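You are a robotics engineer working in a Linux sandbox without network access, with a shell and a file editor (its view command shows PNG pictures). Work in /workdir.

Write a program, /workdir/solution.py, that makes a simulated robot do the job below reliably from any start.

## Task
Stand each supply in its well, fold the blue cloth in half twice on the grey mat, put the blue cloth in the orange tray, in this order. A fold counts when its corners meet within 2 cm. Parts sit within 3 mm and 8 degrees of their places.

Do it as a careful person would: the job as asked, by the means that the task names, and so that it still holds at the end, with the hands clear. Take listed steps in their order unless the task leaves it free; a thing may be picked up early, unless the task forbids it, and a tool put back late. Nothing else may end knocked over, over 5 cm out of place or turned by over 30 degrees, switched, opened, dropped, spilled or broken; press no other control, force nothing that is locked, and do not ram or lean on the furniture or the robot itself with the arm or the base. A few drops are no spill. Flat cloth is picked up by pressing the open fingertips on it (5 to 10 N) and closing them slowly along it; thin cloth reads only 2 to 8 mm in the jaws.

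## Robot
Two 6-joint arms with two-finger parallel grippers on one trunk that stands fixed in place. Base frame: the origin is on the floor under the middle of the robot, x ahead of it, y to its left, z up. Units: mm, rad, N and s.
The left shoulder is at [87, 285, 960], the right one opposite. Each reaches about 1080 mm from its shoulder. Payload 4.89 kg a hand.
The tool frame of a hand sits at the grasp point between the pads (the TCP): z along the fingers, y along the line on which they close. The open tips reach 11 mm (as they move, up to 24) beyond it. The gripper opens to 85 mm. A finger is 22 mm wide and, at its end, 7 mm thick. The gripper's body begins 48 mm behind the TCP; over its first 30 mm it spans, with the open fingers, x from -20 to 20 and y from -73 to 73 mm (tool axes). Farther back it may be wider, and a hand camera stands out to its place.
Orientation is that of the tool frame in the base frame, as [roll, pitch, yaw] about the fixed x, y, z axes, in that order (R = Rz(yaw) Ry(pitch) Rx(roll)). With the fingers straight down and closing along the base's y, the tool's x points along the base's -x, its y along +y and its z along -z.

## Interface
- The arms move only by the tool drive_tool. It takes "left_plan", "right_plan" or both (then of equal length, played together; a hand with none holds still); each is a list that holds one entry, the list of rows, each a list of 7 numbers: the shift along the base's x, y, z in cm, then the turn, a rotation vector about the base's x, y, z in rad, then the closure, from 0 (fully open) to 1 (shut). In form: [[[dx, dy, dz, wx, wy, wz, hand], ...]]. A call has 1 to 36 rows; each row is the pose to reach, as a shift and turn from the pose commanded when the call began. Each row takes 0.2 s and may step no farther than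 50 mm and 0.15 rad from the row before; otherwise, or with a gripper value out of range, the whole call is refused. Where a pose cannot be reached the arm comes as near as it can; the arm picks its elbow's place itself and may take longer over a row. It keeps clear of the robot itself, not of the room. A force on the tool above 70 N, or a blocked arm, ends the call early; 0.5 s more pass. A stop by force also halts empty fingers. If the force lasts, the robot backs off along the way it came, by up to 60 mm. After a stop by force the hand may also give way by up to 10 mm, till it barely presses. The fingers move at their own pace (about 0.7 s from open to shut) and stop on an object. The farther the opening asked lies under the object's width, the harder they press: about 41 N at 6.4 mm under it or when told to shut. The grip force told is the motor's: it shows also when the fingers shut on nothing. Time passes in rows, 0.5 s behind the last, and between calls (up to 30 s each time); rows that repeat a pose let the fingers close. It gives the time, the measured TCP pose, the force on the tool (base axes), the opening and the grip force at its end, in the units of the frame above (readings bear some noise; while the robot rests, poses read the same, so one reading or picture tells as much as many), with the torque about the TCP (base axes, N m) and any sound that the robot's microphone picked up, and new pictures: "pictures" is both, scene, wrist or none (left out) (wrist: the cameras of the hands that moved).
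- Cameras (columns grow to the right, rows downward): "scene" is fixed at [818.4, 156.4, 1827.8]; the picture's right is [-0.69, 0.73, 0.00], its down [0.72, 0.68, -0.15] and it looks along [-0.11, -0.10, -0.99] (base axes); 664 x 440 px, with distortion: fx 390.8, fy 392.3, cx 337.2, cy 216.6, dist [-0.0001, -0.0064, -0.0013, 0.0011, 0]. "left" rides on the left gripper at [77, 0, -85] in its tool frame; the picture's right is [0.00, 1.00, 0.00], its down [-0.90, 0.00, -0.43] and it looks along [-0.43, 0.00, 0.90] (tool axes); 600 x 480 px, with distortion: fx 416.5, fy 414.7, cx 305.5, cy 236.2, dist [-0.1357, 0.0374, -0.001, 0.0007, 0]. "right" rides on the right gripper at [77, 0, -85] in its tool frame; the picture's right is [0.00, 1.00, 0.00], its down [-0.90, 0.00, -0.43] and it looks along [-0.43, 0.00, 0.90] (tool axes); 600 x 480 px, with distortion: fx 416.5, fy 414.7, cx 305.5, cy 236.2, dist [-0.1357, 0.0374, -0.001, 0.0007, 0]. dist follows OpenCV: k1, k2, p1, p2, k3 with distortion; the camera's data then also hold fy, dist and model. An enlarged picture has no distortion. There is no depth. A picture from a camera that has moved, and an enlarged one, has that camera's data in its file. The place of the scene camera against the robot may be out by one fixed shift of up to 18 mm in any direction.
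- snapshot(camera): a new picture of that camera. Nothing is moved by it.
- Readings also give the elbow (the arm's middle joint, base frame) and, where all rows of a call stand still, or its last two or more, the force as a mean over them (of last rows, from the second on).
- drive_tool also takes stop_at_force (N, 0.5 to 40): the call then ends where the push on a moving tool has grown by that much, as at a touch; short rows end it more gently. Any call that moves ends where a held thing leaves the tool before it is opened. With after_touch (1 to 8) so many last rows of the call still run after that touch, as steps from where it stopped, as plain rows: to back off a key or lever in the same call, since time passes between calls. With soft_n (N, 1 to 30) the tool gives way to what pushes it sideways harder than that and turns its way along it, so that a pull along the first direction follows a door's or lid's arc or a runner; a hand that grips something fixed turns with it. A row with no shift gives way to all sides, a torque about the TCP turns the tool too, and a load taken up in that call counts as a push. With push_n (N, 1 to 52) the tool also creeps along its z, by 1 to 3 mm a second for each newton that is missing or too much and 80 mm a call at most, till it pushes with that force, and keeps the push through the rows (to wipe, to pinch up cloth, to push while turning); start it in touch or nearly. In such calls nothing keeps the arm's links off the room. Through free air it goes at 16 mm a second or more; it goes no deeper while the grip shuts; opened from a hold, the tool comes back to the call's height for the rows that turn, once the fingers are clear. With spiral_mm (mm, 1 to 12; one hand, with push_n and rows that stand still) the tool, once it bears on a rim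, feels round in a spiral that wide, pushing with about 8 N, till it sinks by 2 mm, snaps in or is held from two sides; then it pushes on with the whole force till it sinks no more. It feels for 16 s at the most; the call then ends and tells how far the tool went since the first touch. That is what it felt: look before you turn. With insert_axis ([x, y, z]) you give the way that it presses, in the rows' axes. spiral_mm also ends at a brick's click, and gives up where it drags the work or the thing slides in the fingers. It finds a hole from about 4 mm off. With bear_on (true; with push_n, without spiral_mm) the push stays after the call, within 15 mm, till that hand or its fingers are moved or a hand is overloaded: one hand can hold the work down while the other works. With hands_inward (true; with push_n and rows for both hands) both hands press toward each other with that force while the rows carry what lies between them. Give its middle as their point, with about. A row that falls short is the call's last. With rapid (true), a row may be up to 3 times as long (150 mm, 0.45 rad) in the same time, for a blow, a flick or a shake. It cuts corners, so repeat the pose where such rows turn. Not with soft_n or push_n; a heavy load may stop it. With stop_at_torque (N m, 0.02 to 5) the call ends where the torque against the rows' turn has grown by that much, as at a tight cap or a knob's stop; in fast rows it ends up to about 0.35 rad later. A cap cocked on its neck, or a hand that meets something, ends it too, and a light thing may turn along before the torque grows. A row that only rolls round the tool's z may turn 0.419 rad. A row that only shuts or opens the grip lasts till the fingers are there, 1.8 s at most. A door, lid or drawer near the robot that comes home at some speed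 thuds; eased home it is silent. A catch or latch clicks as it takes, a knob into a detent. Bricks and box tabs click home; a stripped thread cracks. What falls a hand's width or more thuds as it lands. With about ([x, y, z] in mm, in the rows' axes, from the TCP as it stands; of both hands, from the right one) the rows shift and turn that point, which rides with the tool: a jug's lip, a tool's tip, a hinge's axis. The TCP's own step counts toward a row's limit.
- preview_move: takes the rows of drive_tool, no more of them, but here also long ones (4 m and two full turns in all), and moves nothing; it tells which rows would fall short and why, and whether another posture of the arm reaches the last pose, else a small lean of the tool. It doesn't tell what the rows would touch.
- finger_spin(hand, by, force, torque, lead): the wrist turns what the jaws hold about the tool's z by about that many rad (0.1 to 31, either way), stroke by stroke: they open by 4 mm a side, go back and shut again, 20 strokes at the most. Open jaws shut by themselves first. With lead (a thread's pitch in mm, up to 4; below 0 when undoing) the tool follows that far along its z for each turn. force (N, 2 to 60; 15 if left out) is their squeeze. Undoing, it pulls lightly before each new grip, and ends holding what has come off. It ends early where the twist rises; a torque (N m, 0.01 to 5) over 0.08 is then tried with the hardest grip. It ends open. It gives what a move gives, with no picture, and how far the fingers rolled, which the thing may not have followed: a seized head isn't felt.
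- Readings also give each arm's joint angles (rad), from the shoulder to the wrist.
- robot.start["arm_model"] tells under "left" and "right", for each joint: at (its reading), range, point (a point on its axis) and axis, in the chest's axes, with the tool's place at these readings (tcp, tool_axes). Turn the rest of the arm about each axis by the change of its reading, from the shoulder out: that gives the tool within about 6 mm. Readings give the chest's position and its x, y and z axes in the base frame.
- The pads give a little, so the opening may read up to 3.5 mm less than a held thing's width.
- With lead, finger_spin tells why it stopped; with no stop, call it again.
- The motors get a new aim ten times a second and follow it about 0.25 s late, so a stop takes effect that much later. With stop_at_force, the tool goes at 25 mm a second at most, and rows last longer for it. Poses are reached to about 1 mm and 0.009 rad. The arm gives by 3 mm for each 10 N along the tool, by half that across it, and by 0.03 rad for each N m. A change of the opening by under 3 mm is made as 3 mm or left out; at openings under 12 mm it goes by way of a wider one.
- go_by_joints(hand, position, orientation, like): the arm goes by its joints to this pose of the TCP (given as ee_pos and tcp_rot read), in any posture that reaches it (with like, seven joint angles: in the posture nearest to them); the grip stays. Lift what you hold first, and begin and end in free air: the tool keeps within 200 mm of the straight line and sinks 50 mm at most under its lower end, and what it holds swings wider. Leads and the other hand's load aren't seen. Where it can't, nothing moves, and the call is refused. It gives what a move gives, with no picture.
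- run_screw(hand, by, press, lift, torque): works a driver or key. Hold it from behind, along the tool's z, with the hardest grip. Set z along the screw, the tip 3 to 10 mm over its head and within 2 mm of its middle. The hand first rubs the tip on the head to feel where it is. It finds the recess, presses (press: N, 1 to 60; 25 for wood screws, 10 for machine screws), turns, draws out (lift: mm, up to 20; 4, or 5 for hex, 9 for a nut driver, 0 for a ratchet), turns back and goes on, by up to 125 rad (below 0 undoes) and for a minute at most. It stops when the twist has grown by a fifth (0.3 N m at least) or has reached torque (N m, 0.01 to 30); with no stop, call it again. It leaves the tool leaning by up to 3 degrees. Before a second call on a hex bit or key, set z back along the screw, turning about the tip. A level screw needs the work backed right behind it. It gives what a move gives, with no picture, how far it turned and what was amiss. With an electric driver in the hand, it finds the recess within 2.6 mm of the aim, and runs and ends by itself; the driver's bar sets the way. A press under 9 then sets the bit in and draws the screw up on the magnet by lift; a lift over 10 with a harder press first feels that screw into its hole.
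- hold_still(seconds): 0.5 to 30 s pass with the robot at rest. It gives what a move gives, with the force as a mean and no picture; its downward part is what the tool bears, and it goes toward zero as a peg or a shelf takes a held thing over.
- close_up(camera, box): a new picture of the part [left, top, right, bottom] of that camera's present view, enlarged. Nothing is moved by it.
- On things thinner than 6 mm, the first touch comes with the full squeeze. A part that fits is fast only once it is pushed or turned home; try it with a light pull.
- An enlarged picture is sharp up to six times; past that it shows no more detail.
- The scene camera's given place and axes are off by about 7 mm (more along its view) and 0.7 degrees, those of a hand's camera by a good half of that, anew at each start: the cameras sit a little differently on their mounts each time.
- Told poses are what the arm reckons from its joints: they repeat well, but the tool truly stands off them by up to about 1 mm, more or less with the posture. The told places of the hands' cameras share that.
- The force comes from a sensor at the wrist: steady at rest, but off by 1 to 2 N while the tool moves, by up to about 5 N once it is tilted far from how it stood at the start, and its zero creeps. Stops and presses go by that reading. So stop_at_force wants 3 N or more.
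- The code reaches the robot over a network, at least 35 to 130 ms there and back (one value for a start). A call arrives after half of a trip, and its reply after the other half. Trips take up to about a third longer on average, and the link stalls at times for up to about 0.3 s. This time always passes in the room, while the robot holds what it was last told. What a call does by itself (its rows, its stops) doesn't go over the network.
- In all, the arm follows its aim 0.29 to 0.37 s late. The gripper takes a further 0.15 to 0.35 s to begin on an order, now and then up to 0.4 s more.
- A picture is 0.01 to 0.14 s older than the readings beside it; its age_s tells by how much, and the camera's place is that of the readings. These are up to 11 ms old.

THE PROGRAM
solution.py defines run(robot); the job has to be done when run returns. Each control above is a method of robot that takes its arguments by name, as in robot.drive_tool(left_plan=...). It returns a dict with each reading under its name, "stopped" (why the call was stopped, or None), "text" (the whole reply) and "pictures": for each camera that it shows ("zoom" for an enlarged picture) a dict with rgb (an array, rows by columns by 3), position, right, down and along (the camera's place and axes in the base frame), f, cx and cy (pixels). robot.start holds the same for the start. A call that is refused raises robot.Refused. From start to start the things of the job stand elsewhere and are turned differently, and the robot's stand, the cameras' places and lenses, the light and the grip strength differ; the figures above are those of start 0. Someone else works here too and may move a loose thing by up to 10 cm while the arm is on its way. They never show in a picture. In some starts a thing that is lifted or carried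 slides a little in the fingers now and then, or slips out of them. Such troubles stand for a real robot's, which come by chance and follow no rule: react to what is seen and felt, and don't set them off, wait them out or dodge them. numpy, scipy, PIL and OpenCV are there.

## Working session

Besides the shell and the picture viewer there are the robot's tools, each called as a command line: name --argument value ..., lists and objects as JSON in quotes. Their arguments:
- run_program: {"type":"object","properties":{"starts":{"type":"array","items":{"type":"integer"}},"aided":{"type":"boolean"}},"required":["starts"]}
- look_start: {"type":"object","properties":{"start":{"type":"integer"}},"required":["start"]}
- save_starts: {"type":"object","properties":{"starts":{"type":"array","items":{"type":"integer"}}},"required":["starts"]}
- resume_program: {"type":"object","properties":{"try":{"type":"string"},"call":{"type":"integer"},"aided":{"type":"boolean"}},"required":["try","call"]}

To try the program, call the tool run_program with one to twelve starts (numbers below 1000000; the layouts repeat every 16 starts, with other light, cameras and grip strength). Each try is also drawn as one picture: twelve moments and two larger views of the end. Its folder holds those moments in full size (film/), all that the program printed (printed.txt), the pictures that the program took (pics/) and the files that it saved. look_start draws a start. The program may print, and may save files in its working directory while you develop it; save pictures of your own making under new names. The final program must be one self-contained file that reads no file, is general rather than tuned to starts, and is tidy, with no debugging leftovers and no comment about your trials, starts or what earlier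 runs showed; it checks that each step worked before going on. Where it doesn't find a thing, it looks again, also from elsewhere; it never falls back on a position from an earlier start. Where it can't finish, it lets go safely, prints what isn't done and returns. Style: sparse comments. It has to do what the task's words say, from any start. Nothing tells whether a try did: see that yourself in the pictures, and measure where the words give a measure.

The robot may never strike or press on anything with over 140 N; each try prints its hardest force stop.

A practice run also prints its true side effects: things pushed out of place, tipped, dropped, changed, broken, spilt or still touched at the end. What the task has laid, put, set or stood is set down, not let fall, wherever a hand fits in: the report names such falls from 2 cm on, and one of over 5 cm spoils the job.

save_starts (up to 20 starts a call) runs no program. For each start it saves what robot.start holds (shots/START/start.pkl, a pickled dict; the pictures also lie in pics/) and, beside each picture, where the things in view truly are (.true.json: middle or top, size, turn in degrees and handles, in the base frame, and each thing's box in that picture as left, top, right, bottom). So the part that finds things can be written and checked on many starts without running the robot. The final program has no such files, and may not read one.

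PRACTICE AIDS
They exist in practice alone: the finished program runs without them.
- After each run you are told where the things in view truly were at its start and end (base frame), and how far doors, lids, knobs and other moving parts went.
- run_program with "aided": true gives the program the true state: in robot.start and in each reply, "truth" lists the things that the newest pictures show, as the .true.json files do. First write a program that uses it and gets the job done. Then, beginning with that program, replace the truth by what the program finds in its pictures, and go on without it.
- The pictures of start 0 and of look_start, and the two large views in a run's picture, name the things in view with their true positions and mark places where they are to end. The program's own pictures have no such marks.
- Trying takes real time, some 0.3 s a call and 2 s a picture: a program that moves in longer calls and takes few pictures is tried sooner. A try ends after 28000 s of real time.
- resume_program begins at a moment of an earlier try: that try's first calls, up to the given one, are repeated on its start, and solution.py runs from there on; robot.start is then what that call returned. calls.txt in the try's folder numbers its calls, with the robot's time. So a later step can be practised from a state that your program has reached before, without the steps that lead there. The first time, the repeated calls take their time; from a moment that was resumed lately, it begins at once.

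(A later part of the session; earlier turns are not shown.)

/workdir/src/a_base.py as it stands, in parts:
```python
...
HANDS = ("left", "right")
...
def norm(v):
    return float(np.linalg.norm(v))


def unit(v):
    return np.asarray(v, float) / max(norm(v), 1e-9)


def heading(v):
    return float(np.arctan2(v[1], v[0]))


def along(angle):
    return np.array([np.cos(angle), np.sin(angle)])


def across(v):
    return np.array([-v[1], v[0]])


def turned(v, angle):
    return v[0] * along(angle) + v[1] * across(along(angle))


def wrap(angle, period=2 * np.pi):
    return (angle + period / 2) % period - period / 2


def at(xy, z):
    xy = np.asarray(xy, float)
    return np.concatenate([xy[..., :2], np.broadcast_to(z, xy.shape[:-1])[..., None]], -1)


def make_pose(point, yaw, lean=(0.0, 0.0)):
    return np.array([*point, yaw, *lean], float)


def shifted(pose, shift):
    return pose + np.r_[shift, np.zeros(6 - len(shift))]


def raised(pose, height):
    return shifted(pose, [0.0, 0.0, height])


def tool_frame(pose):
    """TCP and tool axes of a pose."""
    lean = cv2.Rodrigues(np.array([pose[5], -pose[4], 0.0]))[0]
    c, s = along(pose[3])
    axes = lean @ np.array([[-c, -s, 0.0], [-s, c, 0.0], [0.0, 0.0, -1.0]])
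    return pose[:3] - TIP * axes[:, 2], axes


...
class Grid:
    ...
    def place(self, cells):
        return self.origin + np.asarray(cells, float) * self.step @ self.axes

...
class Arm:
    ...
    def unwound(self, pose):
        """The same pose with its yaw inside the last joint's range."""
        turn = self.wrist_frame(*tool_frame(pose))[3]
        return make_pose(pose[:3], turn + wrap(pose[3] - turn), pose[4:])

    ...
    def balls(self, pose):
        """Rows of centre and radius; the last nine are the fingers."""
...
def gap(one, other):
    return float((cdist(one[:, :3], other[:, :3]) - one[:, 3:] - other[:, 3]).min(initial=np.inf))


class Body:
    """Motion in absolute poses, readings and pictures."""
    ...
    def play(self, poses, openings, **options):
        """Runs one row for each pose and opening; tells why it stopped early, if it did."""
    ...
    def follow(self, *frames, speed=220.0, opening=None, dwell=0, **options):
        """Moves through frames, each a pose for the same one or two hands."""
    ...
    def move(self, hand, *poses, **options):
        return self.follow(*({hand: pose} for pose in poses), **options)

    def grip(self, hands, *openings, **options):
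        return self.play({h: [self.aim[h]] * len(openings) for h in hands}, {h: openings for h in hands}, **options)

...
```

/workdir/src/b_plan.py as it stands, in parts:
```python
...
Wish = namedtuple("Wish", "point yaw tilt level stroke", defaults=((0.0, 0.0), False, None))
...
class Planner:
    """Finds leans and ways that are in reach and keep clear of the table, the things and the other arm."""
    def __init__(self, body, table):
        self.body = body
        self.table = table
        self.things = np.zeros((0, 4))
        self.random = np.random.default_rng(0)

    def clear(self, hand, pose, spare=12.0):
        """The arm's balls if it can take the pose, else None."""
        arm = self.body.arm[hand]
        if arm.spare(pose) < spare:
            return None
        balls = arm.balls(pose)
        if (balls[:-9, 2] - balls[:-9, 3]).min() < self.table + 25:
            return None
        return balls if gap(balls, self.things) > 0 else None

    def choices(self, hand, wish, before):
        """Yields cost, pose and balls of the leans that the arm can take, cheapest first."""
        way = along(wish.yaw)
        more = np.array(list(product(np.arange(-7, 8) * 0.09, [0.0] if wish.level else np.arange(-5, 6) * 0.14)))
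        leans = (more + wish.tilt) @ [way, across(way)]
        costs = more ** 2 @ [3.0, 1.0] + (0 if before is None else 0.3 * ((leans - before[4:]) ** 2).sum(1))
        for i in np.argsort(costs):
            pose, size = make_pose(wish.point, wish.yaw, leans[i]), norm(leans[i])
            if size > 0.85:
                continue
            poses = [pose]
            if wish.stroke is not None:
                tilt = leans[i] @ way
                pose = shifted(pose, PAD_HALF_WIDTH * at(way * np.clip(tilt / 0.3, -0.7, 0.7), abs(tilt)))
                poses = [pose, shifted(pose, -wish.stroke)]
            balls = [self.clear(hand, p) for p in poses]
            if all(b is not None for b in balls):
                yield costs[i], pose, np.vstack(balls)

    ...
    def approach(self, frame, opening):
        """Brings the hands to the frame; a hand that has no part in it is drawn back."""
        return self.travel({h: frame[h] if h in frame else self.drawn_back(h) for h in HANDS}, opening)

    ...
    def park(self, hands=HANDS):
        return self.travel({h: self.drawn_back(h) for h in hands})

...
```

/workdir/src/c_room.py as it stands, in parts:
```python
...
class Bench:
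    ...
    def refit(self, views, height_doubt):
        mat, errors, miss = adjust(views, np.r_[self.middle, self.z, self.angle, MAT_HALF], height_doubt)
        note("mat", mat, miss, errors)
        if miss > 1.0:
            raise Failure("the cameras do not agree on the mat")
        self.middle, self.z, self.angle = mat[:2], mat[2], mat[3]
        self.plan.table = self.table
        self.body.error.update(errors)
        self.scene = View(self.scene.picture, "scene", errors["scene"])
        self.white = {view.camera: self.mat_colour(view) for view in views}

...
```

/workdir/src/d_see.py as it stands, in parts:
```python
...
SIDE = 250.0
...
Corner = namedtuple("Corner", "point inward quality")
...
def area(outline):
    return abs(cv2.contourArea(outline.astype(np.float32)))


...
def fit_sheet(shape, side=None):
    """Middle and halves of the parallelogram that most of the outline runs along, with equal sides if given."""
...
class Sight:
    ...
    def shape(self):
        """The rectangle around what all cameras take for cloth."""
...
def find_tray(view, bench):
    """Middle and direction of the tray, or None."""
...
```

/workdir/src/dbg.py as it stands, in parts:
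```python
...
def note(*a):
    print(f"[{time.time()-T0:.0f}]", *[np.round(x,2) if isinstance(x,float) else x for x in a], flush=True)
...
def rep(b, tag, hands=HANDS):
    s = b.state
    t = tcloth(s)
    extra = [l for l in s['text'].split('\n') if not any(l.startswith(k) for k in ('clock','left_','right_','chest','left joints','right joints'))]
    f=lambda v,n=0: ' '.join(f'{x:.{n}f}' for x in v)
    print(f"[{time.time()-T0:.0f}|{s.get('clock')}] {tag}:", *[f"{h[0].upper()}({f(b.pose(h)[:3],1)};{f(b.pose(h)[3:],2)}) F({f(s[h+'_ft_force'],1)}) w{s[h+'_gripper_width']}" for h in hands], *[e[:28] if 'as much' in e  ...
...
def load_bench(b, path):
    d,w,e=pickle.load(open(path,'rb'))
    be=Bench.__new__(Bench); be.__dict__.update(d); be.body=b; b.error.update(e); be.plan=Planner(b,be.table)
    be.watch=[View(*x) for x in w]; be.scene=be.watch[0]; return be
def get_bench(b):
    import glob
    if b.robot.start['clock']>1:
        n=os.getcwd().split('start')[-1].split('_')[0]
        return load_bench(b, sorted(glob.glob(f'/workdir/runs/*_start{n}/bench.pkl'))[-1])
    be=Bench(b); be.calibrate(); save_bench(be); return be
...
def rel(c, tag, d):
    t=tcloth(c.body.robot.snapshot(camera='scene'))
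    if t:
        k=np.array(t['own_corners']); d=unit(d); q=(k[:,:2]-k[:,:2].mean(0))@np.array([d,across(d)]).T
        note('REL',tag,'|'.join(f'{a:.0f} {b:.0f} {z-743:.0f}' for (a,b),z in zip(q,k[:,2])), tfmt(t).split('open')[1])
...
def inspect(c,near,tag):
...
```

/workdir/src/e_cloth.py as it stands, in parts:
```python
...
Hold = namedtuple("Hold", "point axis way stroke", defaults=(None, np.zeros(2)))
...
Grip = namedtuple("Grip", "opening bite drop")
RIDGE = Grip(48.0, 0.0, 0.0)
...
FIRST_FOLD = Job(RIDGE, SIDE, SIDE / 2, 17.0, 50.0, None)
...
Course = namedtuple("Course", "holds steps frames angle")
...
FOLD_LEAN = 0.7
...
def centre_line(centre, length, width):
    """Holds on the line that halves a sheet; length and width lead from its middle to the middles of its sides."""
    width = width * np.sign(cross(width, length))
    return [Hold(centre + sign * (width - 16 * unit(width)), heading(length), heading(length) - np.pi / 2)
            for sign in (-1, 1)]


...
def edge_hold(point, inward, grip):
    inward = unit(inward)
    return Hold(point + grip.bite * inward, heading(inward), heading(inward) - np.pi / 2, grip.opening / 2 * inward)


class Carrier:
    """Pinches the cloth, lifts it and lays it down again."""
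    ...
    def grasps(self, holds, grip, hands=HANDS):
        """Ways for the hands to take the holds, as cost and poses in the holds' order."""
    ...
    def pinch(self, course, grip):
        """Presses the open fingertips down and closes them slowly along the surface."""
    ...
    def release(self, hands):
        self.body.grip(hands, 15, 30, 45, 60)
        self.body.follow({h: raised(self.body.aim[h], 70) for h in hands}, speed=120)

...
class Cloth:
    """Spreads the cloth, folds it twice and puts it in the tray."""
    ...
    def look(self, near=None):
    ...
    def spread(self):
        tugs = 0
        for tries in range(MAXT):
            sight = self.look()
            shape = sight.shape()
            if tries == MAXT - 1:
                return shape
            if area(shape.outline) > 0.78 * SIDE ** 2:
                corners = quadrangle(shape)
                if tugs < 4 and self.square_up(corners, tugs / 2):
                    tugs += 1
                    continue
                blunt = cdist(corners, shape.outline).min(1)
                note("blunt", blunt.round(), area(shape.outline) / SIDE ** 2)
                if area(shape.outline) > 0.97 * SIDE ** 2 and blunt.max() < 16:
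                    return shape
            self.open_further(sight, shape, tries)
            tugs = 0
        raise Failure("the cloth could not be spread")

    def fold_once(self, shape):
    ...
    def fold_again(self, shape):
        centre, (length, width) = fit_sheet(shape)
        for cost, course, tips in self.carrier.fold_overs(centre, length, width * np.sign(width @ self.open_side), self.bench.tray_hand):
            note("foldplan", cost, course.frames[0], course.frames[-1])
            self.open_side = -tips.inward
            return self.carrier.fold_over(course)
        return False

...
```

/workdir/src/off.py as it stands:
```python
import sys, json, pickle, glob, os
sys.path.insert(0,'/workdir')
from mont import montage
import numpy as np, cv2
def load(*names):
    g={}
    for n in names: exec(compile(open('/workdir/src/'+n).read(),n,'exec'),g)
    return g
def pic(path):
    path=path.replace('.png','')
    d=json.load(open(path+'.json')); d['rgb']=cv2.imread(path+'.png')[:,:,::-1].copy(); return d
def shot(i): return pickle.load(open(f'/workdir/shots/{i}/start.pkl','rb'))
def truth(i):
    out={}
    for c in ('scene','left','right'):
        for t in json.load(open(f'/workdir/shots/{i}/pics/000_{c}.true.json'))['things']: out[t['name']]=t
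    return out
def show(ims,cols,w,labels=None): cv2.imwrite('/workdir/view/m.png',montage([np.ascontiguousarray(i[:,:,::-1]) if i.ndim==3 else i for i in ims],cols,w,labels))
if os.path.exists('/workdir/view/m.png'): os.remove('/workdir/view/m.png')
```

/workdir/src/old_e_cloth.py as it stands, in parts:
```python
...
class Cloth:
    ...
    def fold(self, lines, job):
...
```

View /workdir/view/m.png

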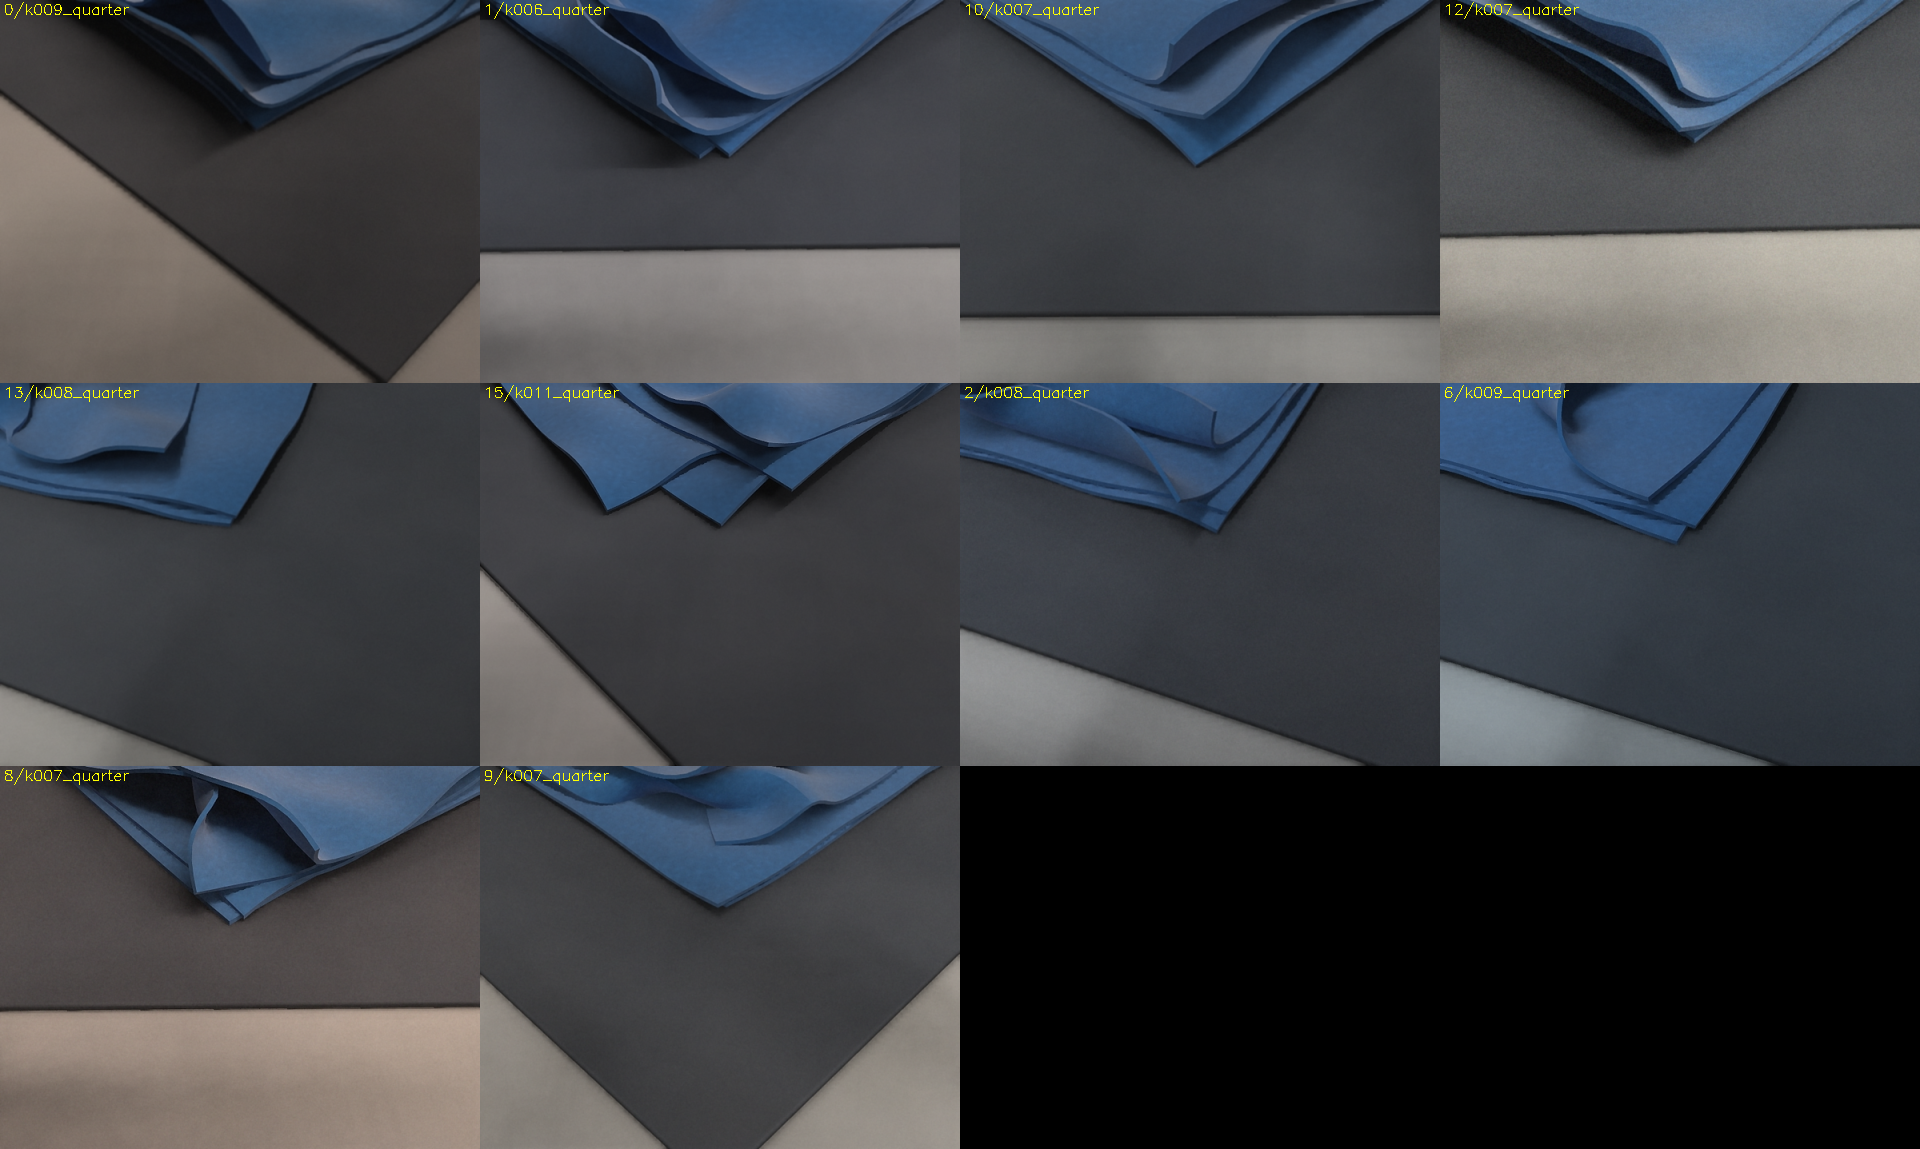

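```bash
cd /workdir && for s in 0 1 2 6 8 9 10 12 13 15; do echo == $s $(grep VAR runs/029_start$s/log.txt); sed -n '/REL F1/,$p' runs/029_start$s/log.txt | grep -E "pinch|over|down" | cut -c1-170; done
```

```text
== 0 [9] VAR 3 45 32
[428|220.6] pinch: L(802.8 -92.6 743.9;-0.02 0.09 0.06) F(0.0 -2.2 6.8) w3.1 ('763 128 743|766 -98 757|757 -105 763|761 126 743', 0.47, 773.0)
[446|226.6] over: L(807.5 106.0 753.1;-0.01 0.08 -0.70) F(-0.3 -1.0 -0.9) w3.1 ('766 137 743|773 110 767|763 110 776|764 135 743', 0.25, 794.0)
[502|260.6] pinch: R(800.1 108.8 746.3;0.70 0.05 -0.05) F(-1.8 1.6 8.9) w4.0 ('795 105 744|792 105 786|793 108 780|792 104 744', 0.22, 786.0)
[547|272.1] down: R(821.5 -348.4 750.0;2.35 0.01 -0.00) F(1.3 1.7 6.6) w4.0 ('825 -354 747|826 -352 790|824 -354 784|826 -356 748', 0.22, 790.0)
== 1 [9] VAR 3 60 32
[236|115.5] pinch: R(864.1 -176.5 743.5;0.75 -0.04 0.05) F(1.6 -1.8 7.3) w4.1 ('669 -57 743|849 -215 757|853 -221 765|670 -65 744', 0.48, 768.0)
[252|121.6] over: R(720.5 -35.0 751.8;0.76 0.48 -0.51) F(1.1 -0.2 0.0) w3.5 ('669 -56 743|698 -66 772|682 -67 776|669 -63 744', 0.24, 794.0)
[300|152.1] pinch: R(715.7 -54.2 745.0;-1.51 0.07 0.01) F(-2.8 -0.5 8.0) w4.1 ('714 -53 745|712 -53 791|711 -40 787|715 -61 747', 0.21, 791.0)
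[337|163.8] down: R(826.9 -450.1 748.9;0.78 0.00 -0.00) F(-1.2 0.6 2.7) w4.1 ('866 -456 745|825 -452 794|817 -461 792|834 -445 751', 0.24, 794.0)
== 2 [9] VAR 3 45 40
[295|170.5] pinch: R(831.3 37.9 743.8;-0.01 0.10 -0.04) F(-0.3 2.9 8.1) w4.4 ('859 50 775|868 -173 745|867 -180 744|860 45 755', 0.47, 775.0)
[315|176.1] over: R(827.3 -148.5 751.2;-0.01 0.09 0.70) F(0.0 0.3 0.9) w3.9 ('858 -159 781|868 -175 746|867 -180 745|855 -148 763', 0.25, 794.0)
[373|210.4] pinch: R(829.9 -145.1 745.6;-2.36 -0.04 0.05) F(1.9 -1.7 6.1) w4.7 ('821 -158 772|836 -142 747|834 -145 744|846 -130 766', 0.23, 795.0)
[410|220.3] down: R(825.5 -399.5 748.6;-2.36 -0.00 0.01) F(-1.0 1.5 5.0) w4.7 ('815 -411 775|832 -397 750|829 -400 747|841 -384 769', 0.23, 797.0)
== 6 [9] VAR 7 45 40
[312|172.9] pinch: R(835.4 37.6 745.1;-0.04 0.09 -0.06) F(0.1 2.8 7.9) w11.2 ('857 53 779|867 -173 745|865 -179 743|863 43 743', 0.45, 785.0)
[327|178.6] over: R(829.9 -148.2 752.6;-0.04 0.11 0.69) F(0.9 3.3 3.1) w11.5 ('860 -165 782|867 -176 744|865 -182 743|855 -4 780', 0.34, 784.0)
[377|211.0] pinch: R(841.7 -137.8 745.2;0.56 -0.03 0.05) F(1.3 -1.5 7.6) w4.0 ('840 -139 772|843 -137 746|839 -140 747|847 -2 776', 0.31, 779.0)
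[408|221.0] down: R(768.6 -399.2 747.8;-0.78 0.00 0.01) F(0.7 0.8 2.8) w4.0 ('769 -397 775|768 -399 749|764 -395 750|903 -340 793', 0.31, 793.0)
== 8 [11] VAR 3 45 32
[259|144.5] pinch: R(861.7 -233.3 743.0;-2.38 -0.04 0.05) F(2.1 -1.8 7.3) w3.2 ('671 -109 743|838 -255 755|847 -259 770|673 -115 743', 0.47, 773.0)
[277|150.6] over: R(718.1 -91.1 752.4;-2.38 0.48 -0.51) F(-0.3 0.4 0.6) w3.2 ('665 -94 743|689 -107 761|696 -107 778|666 -99 744', 0.26, 779.0)
[330|186.0] pinch: R(718.4 -99.2 744.5;1.46 0.07 0.00) F(-1.9 0.9 7.7) w5.2 ('716 -100 744|714 -112 789|716 -91 764|715 -104 751', 0.23, 789.0)
[368|197.2] down: R(771.6 -499.2 749.2;2.35 0.00 -0.01) F(0.9 1.0 2.5) w5.2 ('772 -501 749|780 -507 794|765 -495 769|775 -505 756', 0.23, 794.0)
== 9 [9] VAR 3 60 32
[262|136.8] pinch: R(808.0 49.9 744.0;0.01 0.00 -0.07) F(0.3 2.6 8.8) w2.8 ('772 63 743|752 -168 743|747 -169 747|796 42 781', 0.45, 783.0)
[281|143.2] over: R(809.0 -149.0 753.5;-0.00 -0.01 0.70) F(0.3 2.1 3.8) w3.2 ('773 -138 766|752 -171 743|747 -172 748|773 -159 746', 0.25, 775.0)
[329|172.4] pinch: R(783.4 -138.2 747.4;-0.80 0.04 0.05) F(-2.0 -2.6 9.3) w6.0 ('791 -148 769|785 -143 751|778 -137 763|781 -138 759', 0.25, 769.0)
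[372|183.4] down: R(877.6 -394.8 751.2;0.78 0.00 0.00) F(-1.7 1.0 7.3) w4.4 ('885 -389 772|883 -391 755|876 -398 767|877 -396 762', 0.24, 772.0)
== 10 [10] VAR 3 45 40
[273|134.0] pinch: R(721.9 -58.2 743.6;0.76 0.04 -0.05) F(-1.7 2.4 7.5) w5.9 ('693 -78 743|846 -214 743|845 -239 744|684 -74 752', 0.48, 769.0)
[290|139.6] over: R(854.8 -185.0 751.6;0.76 -0.39 0.41) F(-0.1 0.5 1.7) w5.6 ('827 -205 755|850 -216 743|849 -241 744|824 -207 769', 0.28, 784.0)
[346|170.2] pinch: R(850.5 -188.8 745.1;0.00 0.01 0.07) F(0.6 -2.9 8.0) w4.3 ('847 -190 774|849 -190 745|850 -190 750|847 -191 776', 0.23, 776.0)
[376|179.7] down: R(768.0 -451.7 748.2;-0.79 -0.00 0.00) F(0.7 1.2 4.7) w4.3 ('767 -450 777|765 -451 748|766 -452 754|764 -448 780', 0.23, 780.0)
== 12 [9] VAR 7 45 32
[272|137.6] pinch: R(855.5 -238.2 743.8;0.76 -0.03 0.04) F(2.1 -0.8 6.6) w4.7 ('673 -109 743|841 -270 752|836 -275 765|669 -111 744', 0.49, 765.0)
[290|143.8] over: R(716.6 -95.8 751.8;0.76 0.47 -0.51) F(1.1 0.7 -0.2) w4.3 ('672 -107 743|697 -121 765|684 -119 775|668 -110 744', 0.25, 780.0)
[341|174.6] pinch: R(715.4 -99.2 745.2;-1.56 0.07 0.01) F(-2.6 1.3 7.4) w3.9 ('714 -103 747|714 -109 776|713 -108 767|714 -105 752', 0.22, 777.0)
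[382|186.3] down: R(831.2 -500.5 748.6;0.78 0.00 -0.00) F(-1.5 1.4 3.6) w3.9 ('836 -497 751|837 -495 780|840 -493 770|838 -495 756', 0.23, 780.0)
== 13 [10] VAR 7 60 32
[277|149.7] pinch: R(795.1 102.7 744.9;0.03 0.10 -0.05) F(0.1 3.1 9.4) w8.3 ('845 103 744|842 -112 744|841 -114 743|834 106 743', 0.46, 775.0)
[295|156.4] over: R(791.7 -99.1 751.7;0.03 0.07 0.70) F(-0.3 0.6 -0.7) w2.3 ('826 -89 771|842 -113 744|842 -115 743|854 -3 743', 0.29, 787.0)
[346|188.7] pinch: R(811.7 -77.8 744.3;0.77 -0.04 0.04) F(1.6 -2.2 8.5) w3.9 ('811 -79 774|812 -80 750|811 -80 750|860 2 743', 0.29, 780.0)
[377|198.9] down: R(771.9 -346.9 747.2;-0.79 0.00 0.01) F(0.0 0.3 2.9) w3.6 ('772 -345 777|770 -346 753|769 -345 753|956 -266 754', 0.33, 786.0)
== 15 [9] VAR 7 60 40
[516|270.5] pinch: L(795.9 -45.0 743.6;0.02 0.01 0.05) F(-0.1 -3.1 8.8) w2.8 ('762 -50 775|735 162 750|758 182 745|742 -37 769', 0.44, 775.0)
[534|276.0] over: L(792.9 141.9 751.7;0.02 0.01 -0.56) F(-0.6 0.9 1.8) w2.8 ('750 157 772|736 174 751|761 194 745|737 159 755', 0.29, 780.0)
[594|307.6] pinch: R(772.4 142.4 744.3;0.75 0.06 -0.05) F(-2.2 2.2 8.5) w3.8 ('770 144 777|770 142 745|781 154 772|766 138 762', 0.25, 777.0)
[644|320.4] down: R(830.9 -305.5 748.9;-2.36 0.01 0.00) F(-1.2 0.9 5.3) w3.1 ('833 -304 778|832 -306 749|819 -318 773|842 -296 767', 0.26, 779.0)
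```

View /workdir/runs/029_start9/film.png

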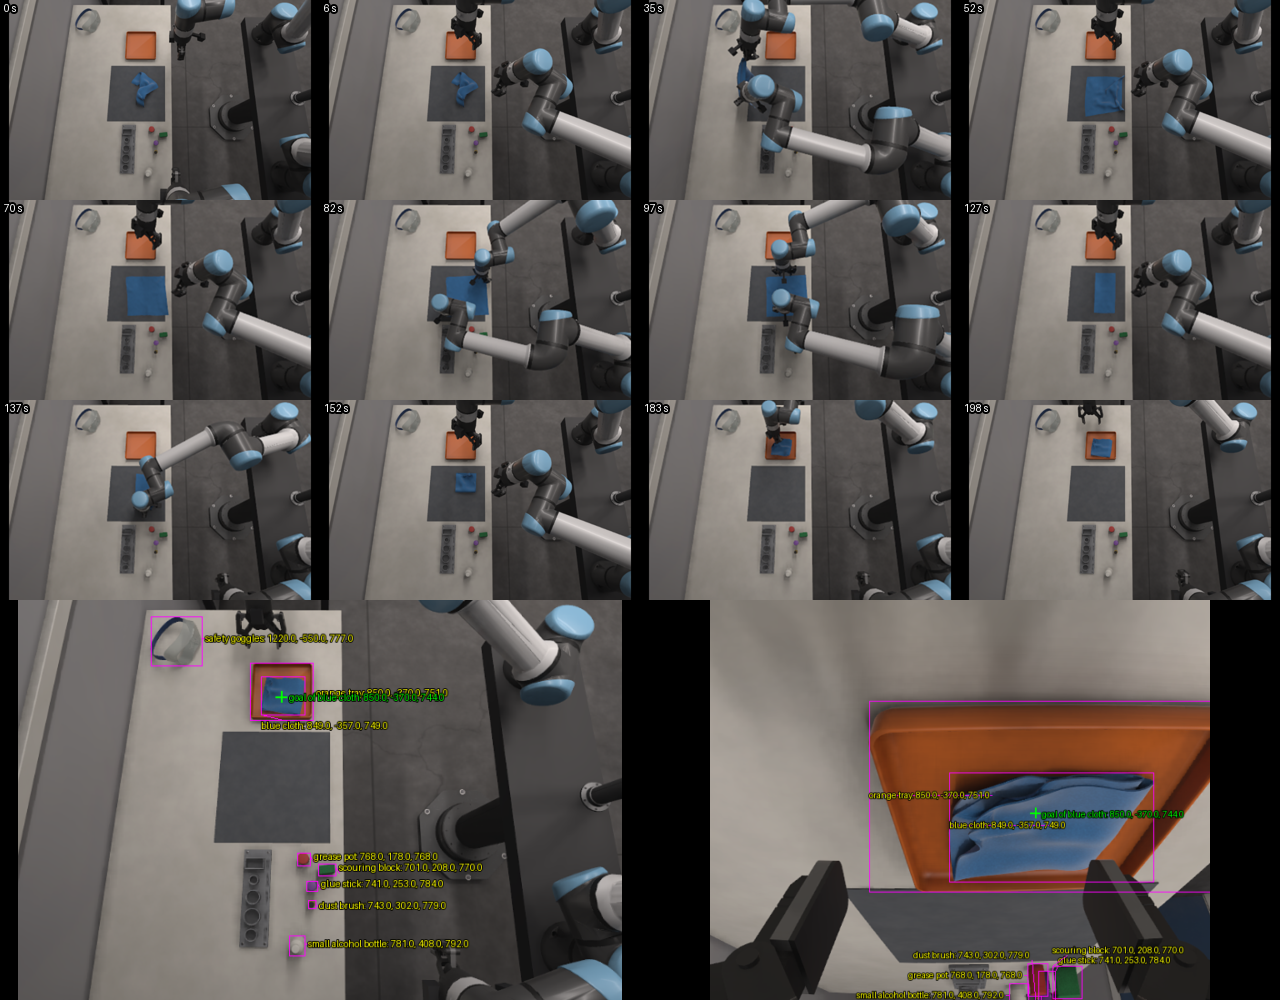

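```bash
cd /workdir && cp src/e_cloth.py src/old2_e_cloth.py && python3 - <<'EOF'
import re
p='src/b_plan.py'; s=open(p).read()
s=s.replace("""        self.things = np.zeros((0, 4))
""","""        self.front = np.zeros(3)
        self.things = np.zeros((0, 4))
""")
s=s.replace("""        if (balls[:-9, 2] - balls[:-9, 3]).min() < self.table + 25:
            return None
""","""        away = np.hypot(np.maximum(self.front[2] - balls[:, :2] @ self.front[:2], 0), np.maximum(balls[:, 2] - self.table, 0))
        if (away - balls[:, 3])[:-9].min() < 20:
            return None
""")
s=s.replace("if size > 0.85:","if size > max(0.85, norm(wish.tilt) + 0.05):")
open(p,'w').write(s)
p='src/c_room.py'; s=open(p).read()
s=s.replace("""        self.plan.table = self.table
""","""        self.plan.table = self.table
        self.plan.front = np.r_[along(self.angle), self.middle @ along(self.angle) - 215]
""")
open(p,'w').write(s)
p='src/dbg.py'; s=open(p).read()
s=s.replace("be.plan=Planner(b,be.table)\n","be.plan=Planner(b,be.table); be.plan.front=np.r_[along(be.angle), be.middle @ along(be.angle) - 215]\n")
open(p,'w').write(s)
EOF
cat > src/x_edge.py <<'EOF'

OVERHANG = 33.0
FLAT_BITE = 20.0
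FLAT_LEAN = 1.05
TOW_BITE = Grip(50.0, 36.0, 4.0)
_sweep, _places = Carrier.sweep, Carrier.places

def sweep(self, holds, grasp, job, centre, angle):
    steps = _sweep(self, holds, grasp, job, centre, angle)
    if job is FIRST_FOLD:
        forward = self.plan.front[:2]
        back = centre @ forward - (self.plan.front[2] + SIDE / 2 - OVERHANG)
        shift = at(-back * (forward + 0.4 * along(angle)), 0)
        steps.append({h: wish._replace(point=wish.point + shift) for h, wish in steps[-1].items()})
    return steps

def places(self, job):
    if job is not FIRST_FOLD:
        return _places(self, job)
    found = []
    for sign, x, y in product((1, -1), (-45, -85, -120), (-70, -35, 0, 35, 70)):
        centre, angle = self.bench.middle + turned([x, y], self.bench.angle), self.bench.angle + sign * np.pi / 2
        hem = [[*centre + turned([job.length / 2 + job.drag, side], angle), self.z + 40, 25]
               for side in np.linspace(-0.5, 0.5, 7) * job.width]
        if gap(np.array(hem), self.plan.things) > 0:
            found.append(((-45 - x) / 100 + abs(y) / 500, centre, angle))
    return sorted(found, key=lambda place: place[0])

def fold_overs(self, centre, length, width, carrier=None):
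    half = length * np.sign(length @ self.plan.front[:2])
    way = unit(half)
    start = centre - half + width - FOLD_SIDE * unit(width) + FLAT_BITE * way
    path = 2 * half - (2 * FLAT_BITE - FOLD_OVER) * way
    found = []
    for hand, flip in product(HANDS, (1, -1)):
        yaw = self.body.arm[hand].unwound(make_pose(at(start, self.z), heading(way) - flip * np.pi / 2))[3]
        steps = [{hand: Wish(at(start + part * path, self.z + height), yaw, (0.0, flip * lean), part <= 0)}
                 for part, height, lean in ((-0.25, 0, FLAT_LEAN), (0, 1, FLAT_LEAN), (0.05, 25, FLAT_LEAN), (0.25, 65, 0.5), (0.5, 80, 0.0),
                                            (0.8, 58, -0.7 * FOLD_LEAN), (1, 14, -FOLD_LEAN))]
        cost, frames = self.plan.frames(steps)
        if frames:
            found.append((cost, Course(None, steps, frames, heading(way)), Corner(centre + half + width, -unit(unit(half) + unit(width)), 1.0)))
    return sorted(found, key=lambda fold: fold[0])

_retake = Carrier.retake_cost
def retake_cost(self, job, centre, angle):
    if job is FIRST_FOLD:
        forward = self.plan.front[:2]
        back = centre @ forward - (self.plan.front[2] + SIDE / 2 - OVERHANG)
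        centre = centre - back * (forward + 0.4 * along(angle))
    return _retake(self, job, centre, angle)

def fold_over(self, course):
    body = self.body
    (hand, last), = course.frames[-1].items()
    if not self.plan.approach(course.frames[0], 50):
        return False
    body.follow(course.frames[1], speed=60, dwell=1)
    rep(body, "at edge", [hand]); body.look(hand)
    body.grip([hand], 35, 20, 10, 0, 0, 0)
    rep(body, "flat pinch", [hand]); body.look(hand)
    if body.follow(*course.frames[2:], speed=70, dwell=1):
        rep(body, "STOPPED", [hand])
        self.release([hand])
        return False
    rep(body, "over", [hand]); body.look(hand)
    way, up = along(course.angle), tool_frame(last)[1][:, 1]
    up = up * np.sign(-up[:2] @ way)
    openings = np.linspace(10, 40, 4)
    body.play({hand: [shifted(last, up * opening / 2) for opening in openings]}, {hand: openings})
    body.move(hand, shifted(body.aim[hand], at(35 * way, 4)), shifted(body.aim[hand], at(35 * way, 80)), speed=70)
    return True

def pat(self, point, inward, hands=HANDS, extra=0.0):
    body = self.body
    hold = Hold(point + 12 * inward, heading(inward) + np.pi / 2, None, -35 * inward)
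    for _, frame in sorted(self.grasps([hold], RIDGE, hands), key=lambda grasp: grasp[0]):
        (hand, pose), = frame.items()
        if self.plan.approach({hand: shifted(pose, at(35 * inward, 70))}, 14):
            body.move(hand, shifted(pose, at(35 * inward, 22 + extra)), raised(pose, 9 + extra), speed=70)
            body.grip([hand], *[14] * 10, push_n=8)
            rep(body, "pat", [hand])
            body.move(hand, raised(body.aim[hand], 70), speed=100)
            return

def tow(self, centre, lead, goal, hand):
    """lead leads from the stack's middle to the middle of its outer fold."""
    body = self.body
    hold = edge_hold(centre + lead, -lead, TOW_BITE)
    reach = norm(lead) - TOW_BITE.bite
    way = unit(goal - centre)
    best = (np.inf, None, None)
    for cost, grasp in self.grasps([hold], TOW_BITE, [hand]):
        pose = grasp[hand]
        turn = wrap(heading(way) - heading(lead))
        back = -unit(lead) @ across(along(pose[3]))
        steps = [{hand: Wish(at(centre + (reach + 20 * part) * along(heading(lead) + part * turn), self.z + 12), pose[3] + part * turn,
                             (0.0, TOW_LEAN * back * min(1, 2 * part)))} for part in np.linspace(0.2, 1, 5)]
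        steps += [{hand: Wish(at(point, self.z + height), pose[3] + turn, (0.0, TOW_LEAN * back))}
                  for point, height in ((centre + (reach + 60) * way, 42), (goal + reach * way, 36), (goal + (reach + 12) * way, 14))]
        more, frames = self.plan.frames(steps, grasp)
        if cost + more < best[0]:
            best = (cost + more, Course([hold], steps, [grasp] + frames, heading(way)), turn)
    cost, course, turn = best
    note("towplan", cost)
    if course is None or not self.pinch(course, TOW_BITE):
        return None
    body.follow(*course.frames[1:6], speed=60, dwell=1)
    rep(body, "turned", [hand]); body.look(hand)
    body.follow(*course.frames[6:], speed=60, dwell=1)
    rep(body, "towed", [hand]); body.look(hand)
    body.grip([hand], 15, 25, 35)
    body.move(hand, shifted(body.aim[hand], -50 * tool_frame(body.aim[hand])[1][:, 2]), speed=60)
    return turn

Carrier.sweep, Carrier.places, Carrier.fold_overs, Carrier.retake_cost, Carrier.fold_over, Carrier.pat, Carrier.tow = sweep, places, fold_overs, retake_cost, fold_over, pat, tow
EOF
cat > src/exp.py <<'EOF'

QUICK=True
MAXT=6
OVER=3
TOW_LEAN=.5
FOLD_OVER=0.
def run(robot):
    global FOLD_SIDE, TOW_LEAN
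    b = Body(robot)
    be = get_bench(b); be.tray_hand='right'
    be.plan.things=np.array([[*be.middle+turned([30,y],be.angle),790,45] for y in (230,280,330,380,430)])
    c = Cloth(be); k=int(os.getcwd().split('start')[-1].split('_')[0])
    FOLD_SIDE=(32,50)[k%2]; TOW_LEAN=(.5,.15)[k//16%2]; note('VAR',FOLD_SIDE,TOW_LEAN)
    sh=c.spread()
    rel(c,'FLAT',along(be.angle))
    if area(sh.outline)<.95*62500 or not c.fold_once(sh): return
    sh=c.look(be.middle-70*along(be.angle)).shape(); rel(c,'F1',c.open_side)
    if sh.sides[1]>145 or not c.fold_again(sh): return
    sh=c.look().shape(); rel(c,'F2',along(be.angle))
    inspect(c,sh.centre,'quarter')
    m,hv=fit_sheet(sh); d=np.sign(hv@c.open_side)@hv
    c.carrier.pat(m+d,-unit(d)); rel(c,'PAT',along(be.angle))
    be.plan.park(); tray, angle = find_tray(b.look("scene"), be)
    lead=min([*hv,*-hv],key=lambda v:v@along(be.angle))
    turn=c.carrier.tow(m,lead,tray,'right')
    be.plan.park(); rel(c,'TRAY',along(be.angle+turn))
    c.open_side=turned(c.open_side,turn)
    inspect(c,tray,'tray')
EOF
cat /tmp/t.py | head -50
```

```text
import sys; sys.path.insert(0,'/workdir/src')
from off import *
import time
g=load('a_base.py','b_plan.py','c_room.py','d_see.py','e_cloth.py','dbg.py'); globals().update(g)
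class R: pass
for s in (0,1,4,5,7,11,14,15):
    r=R(); r.start=shot(s); b=Body(r); be=load_bench(b,f'/workdir/runs/011_start{s}/bench.pkl'); be.tray_hand='right'
    be.plan.things=np.array([[*be.middle+turned([30,y],be.angle),790,45] for y in (230,280,330,380,430)])
    vs,wh,near,z=pickle.load(open(f'/workdir/runs/011_start{s}/k001_look.pkl','rb'))
    S=Sight([View(*x) for x in vs],wh,near,z)
    C=Cloth(be); print('\nstart',s,end=' '); tray,a=find_tray(be.scene,be) or (be.middle+turned([-15,-320],be.angle),be.angle)
    t=[time.time()]
    def nt(*a):
        if a[0]=='plan': print(f'[{time.time()-t[0]:.0f}s {a[2]:.2f}]',end=' '); t[0]=time.time()
    g['note']=nt
    for f in (0,):
        g['FLIP']=f;p,h,j=max(C.moves(S,S.shape()),key=lambda m:m[0]); C.carrier.course([h],j)
    m=be.middle-(40 if s==4 else 10)*along(be.angle); u=along(be.angle)*125; v=across(u)
    co=C.carrier.course([centre_line(m,sg*l,w) for l,w in ((u,v),(v,u)) for sg in (1,-1)],FIRST_FOLD); an=co.angle
    m=np.mean([p[:2] for p in co.frames[-1].values()],0)+along(an)*45; print(turned(m-be.middle,-be.angle).round(),round(an-be.angle,2),end=' ')
    x=C.carrier.fold_overs(m,across(along(an))*125,along(an)*60,'right')
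    if not x: continue
    print(round(x[0][0],2),list(x[0][1].frames[0]),end=' '); tp=x[0][2]
    C.carrier.course([[edge_hold(tp.point,tp.inward,STACK_BITE)]],CARRY,[(0,tray,a+np.pi/4+k*np.pi/2) for k in range(4)])
```

```bash
cd /workdir && cat > /tmp/t2.py <<'EOF'
import sys; sys.path.insert(0,'/workdir/src')
from off import *
import time
g=load('a_base.py','b_plan.py','c_room.py','d_see.py','e_cloth.py','x_edge.py','dbg.py'); globals().update(g)
g['TOW_LEAN']=.5
class R: pass
for s in (0,1,4,5,7,11,14,15):
    r=R(); r.start=shot(s); b=Body(r); be=load_bench(b,f'/workdir/runs/011_start{s}/bench.pkl'); be.tray_hand='right'
    be.plan.things=np.array([[*be.middle+turned([30,y],be.angle),790,45] for y in (230,280,330,380,430)])
    C=Cloth(be); print('\nstart',s,be.middle.round(),end=' '); tray=be.middle+turned([-15,-320],be.angle)
    t=[time.time()]
    def nt(*a):
        if a[0]=='plan': print(f'[{time.time()-t[0]:.0f}s {a[2]:.2f}]',end=' '); t[0]=time.time()
        if a[0]=='towplan': print('tow',round(a[1],2))
    g['note']=nt
    m=be.middle-(40 if s==4 else 10)*along(be.angle); u=along(be.angle)*125; v=across(u)
    co=C.carrier.course([centre_line(m,sg*l,w) for l,w in ((u,v),(v,u)) for sg in (1,-1)],FIRST_FOLD)
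    if not co: continue
    an=co.angle
    for k in (-2,-1):
        m=np.mean([p[:2] for p in co.frames[k].values()],0)+along(an)*45; print(turned(m-be.middle,-be.angle).round(),end=' ')
    print(round(an-be.angle,2),[p[4:].round(2) for p in co.frames[-2].values()],end=' ')
    x=C.carrier.fold_overs(m,across(along(an))*125,along(an)*60,'right')
    if not x: continue
    print(round(x[0][0],2),list(x[0][1].frames[0]),[list(f.values())[0][4:].round(2) for f in x[0][1].frames[1::5]],end=' ')
    C.carrier.pinch=lambda *a: False
    C.carrier.tow(m+62*along(be.angle),-62*along(be.angle),tray,'right')
EOF
python3 /tmp/t2.py
```

```text
start 0 [866.   3.] [6s 1.12] [-85.  34.] [-123.   19.] 1.57 [array([0.09, 0.  ]), array([0.09, 0.  ])] 0.62 ['left'] [array([1.05, 0.  ]), array([-0.14, -0.09])] tow 0.05

start 1 [ 812. -101.] [2s 0.40] [-45.  -1.] [-123.  -32.] 1.57 [array([0., 0.]), array([-0.09,  0.  ])] 0.34 ['right'] [array([ 1.05, -0.01]), array([-0.42,  0.  ])] tow 0.05

start 4 [ 575. -577.] [1s 0.80] [-45.  36.] [-123.   67.] -1.57 [array([ 0.26, -0.25]), array([0., 0.])] 0.29 ['right'] [array([ 0.75, -0.74]), array([-0.4 ,  0.39])] tow 0.05

start 5 [862.   2.] [5s 0.97] [-45. -70.] [-123.  -38.] -1.57 [array([0.27, 0.  ]), array([0.18, 0.  ])] 0.59 ['right'] [array([1.05, 0.  ]), array([-0.14, -0.  ])] tow 0.05

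start 7 [863. -99.] [3s 0.65] [-45. -34.] [-123.   -3.] -1.57 [array([ 0.18, -0.  ]), array([ 0.09, -0.  ])] 0.46 ['right'] [array([ 1.05, -0.  ]), array([-0.28,  0.09])] tow 0.05

start 11 [ 813. -152.] [2s 0.36] [-45.  -1.] [-123.  -32.] 1.57 [array([0., 0.]), array([-0.09,  0.  ])] 0.34 ['right'] [array([ 1.05, -0.  ]), array([-0.42,  0.  ])] tow 0.05

start 14 [819.   2.] [4s 0.57] [-45.  -1.] [-123.  -32.] 1.57 [array([ 0.18, -0.  ]), array([ 0.18, -0.  ])] 0.46 ['right'] [array([ 1.05, -0.  ]), array([-0.28,  0.09])] tow 0.05

start 15 [814.  46.] [4s 0.49] [-45.  -1.] [-123.  -32.] 1.57 [array([ 0.09, -0.  ]), array([ 0.09, -0.  ])] 0.46 ['left'] [array([ 1.05, -0.  ]), array([-0.28,  0.  ])] tow 0.05
```

```bash
cd /workdir && sed -i 's/if tries == MAXT - 1:/if tries == MAXT - 1 or tries > 1 and area(shape.outline) < 0.7 * SIDE ** 2 and MAXT < 7:/' src/e_cloth.py && ./build.sh a_base.py b_plan.py c_room.py d_see.py e_cloth.py x_edge.py dbg.py exp.py logwrap.py
```

```text
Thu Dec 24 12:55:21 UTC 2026
```

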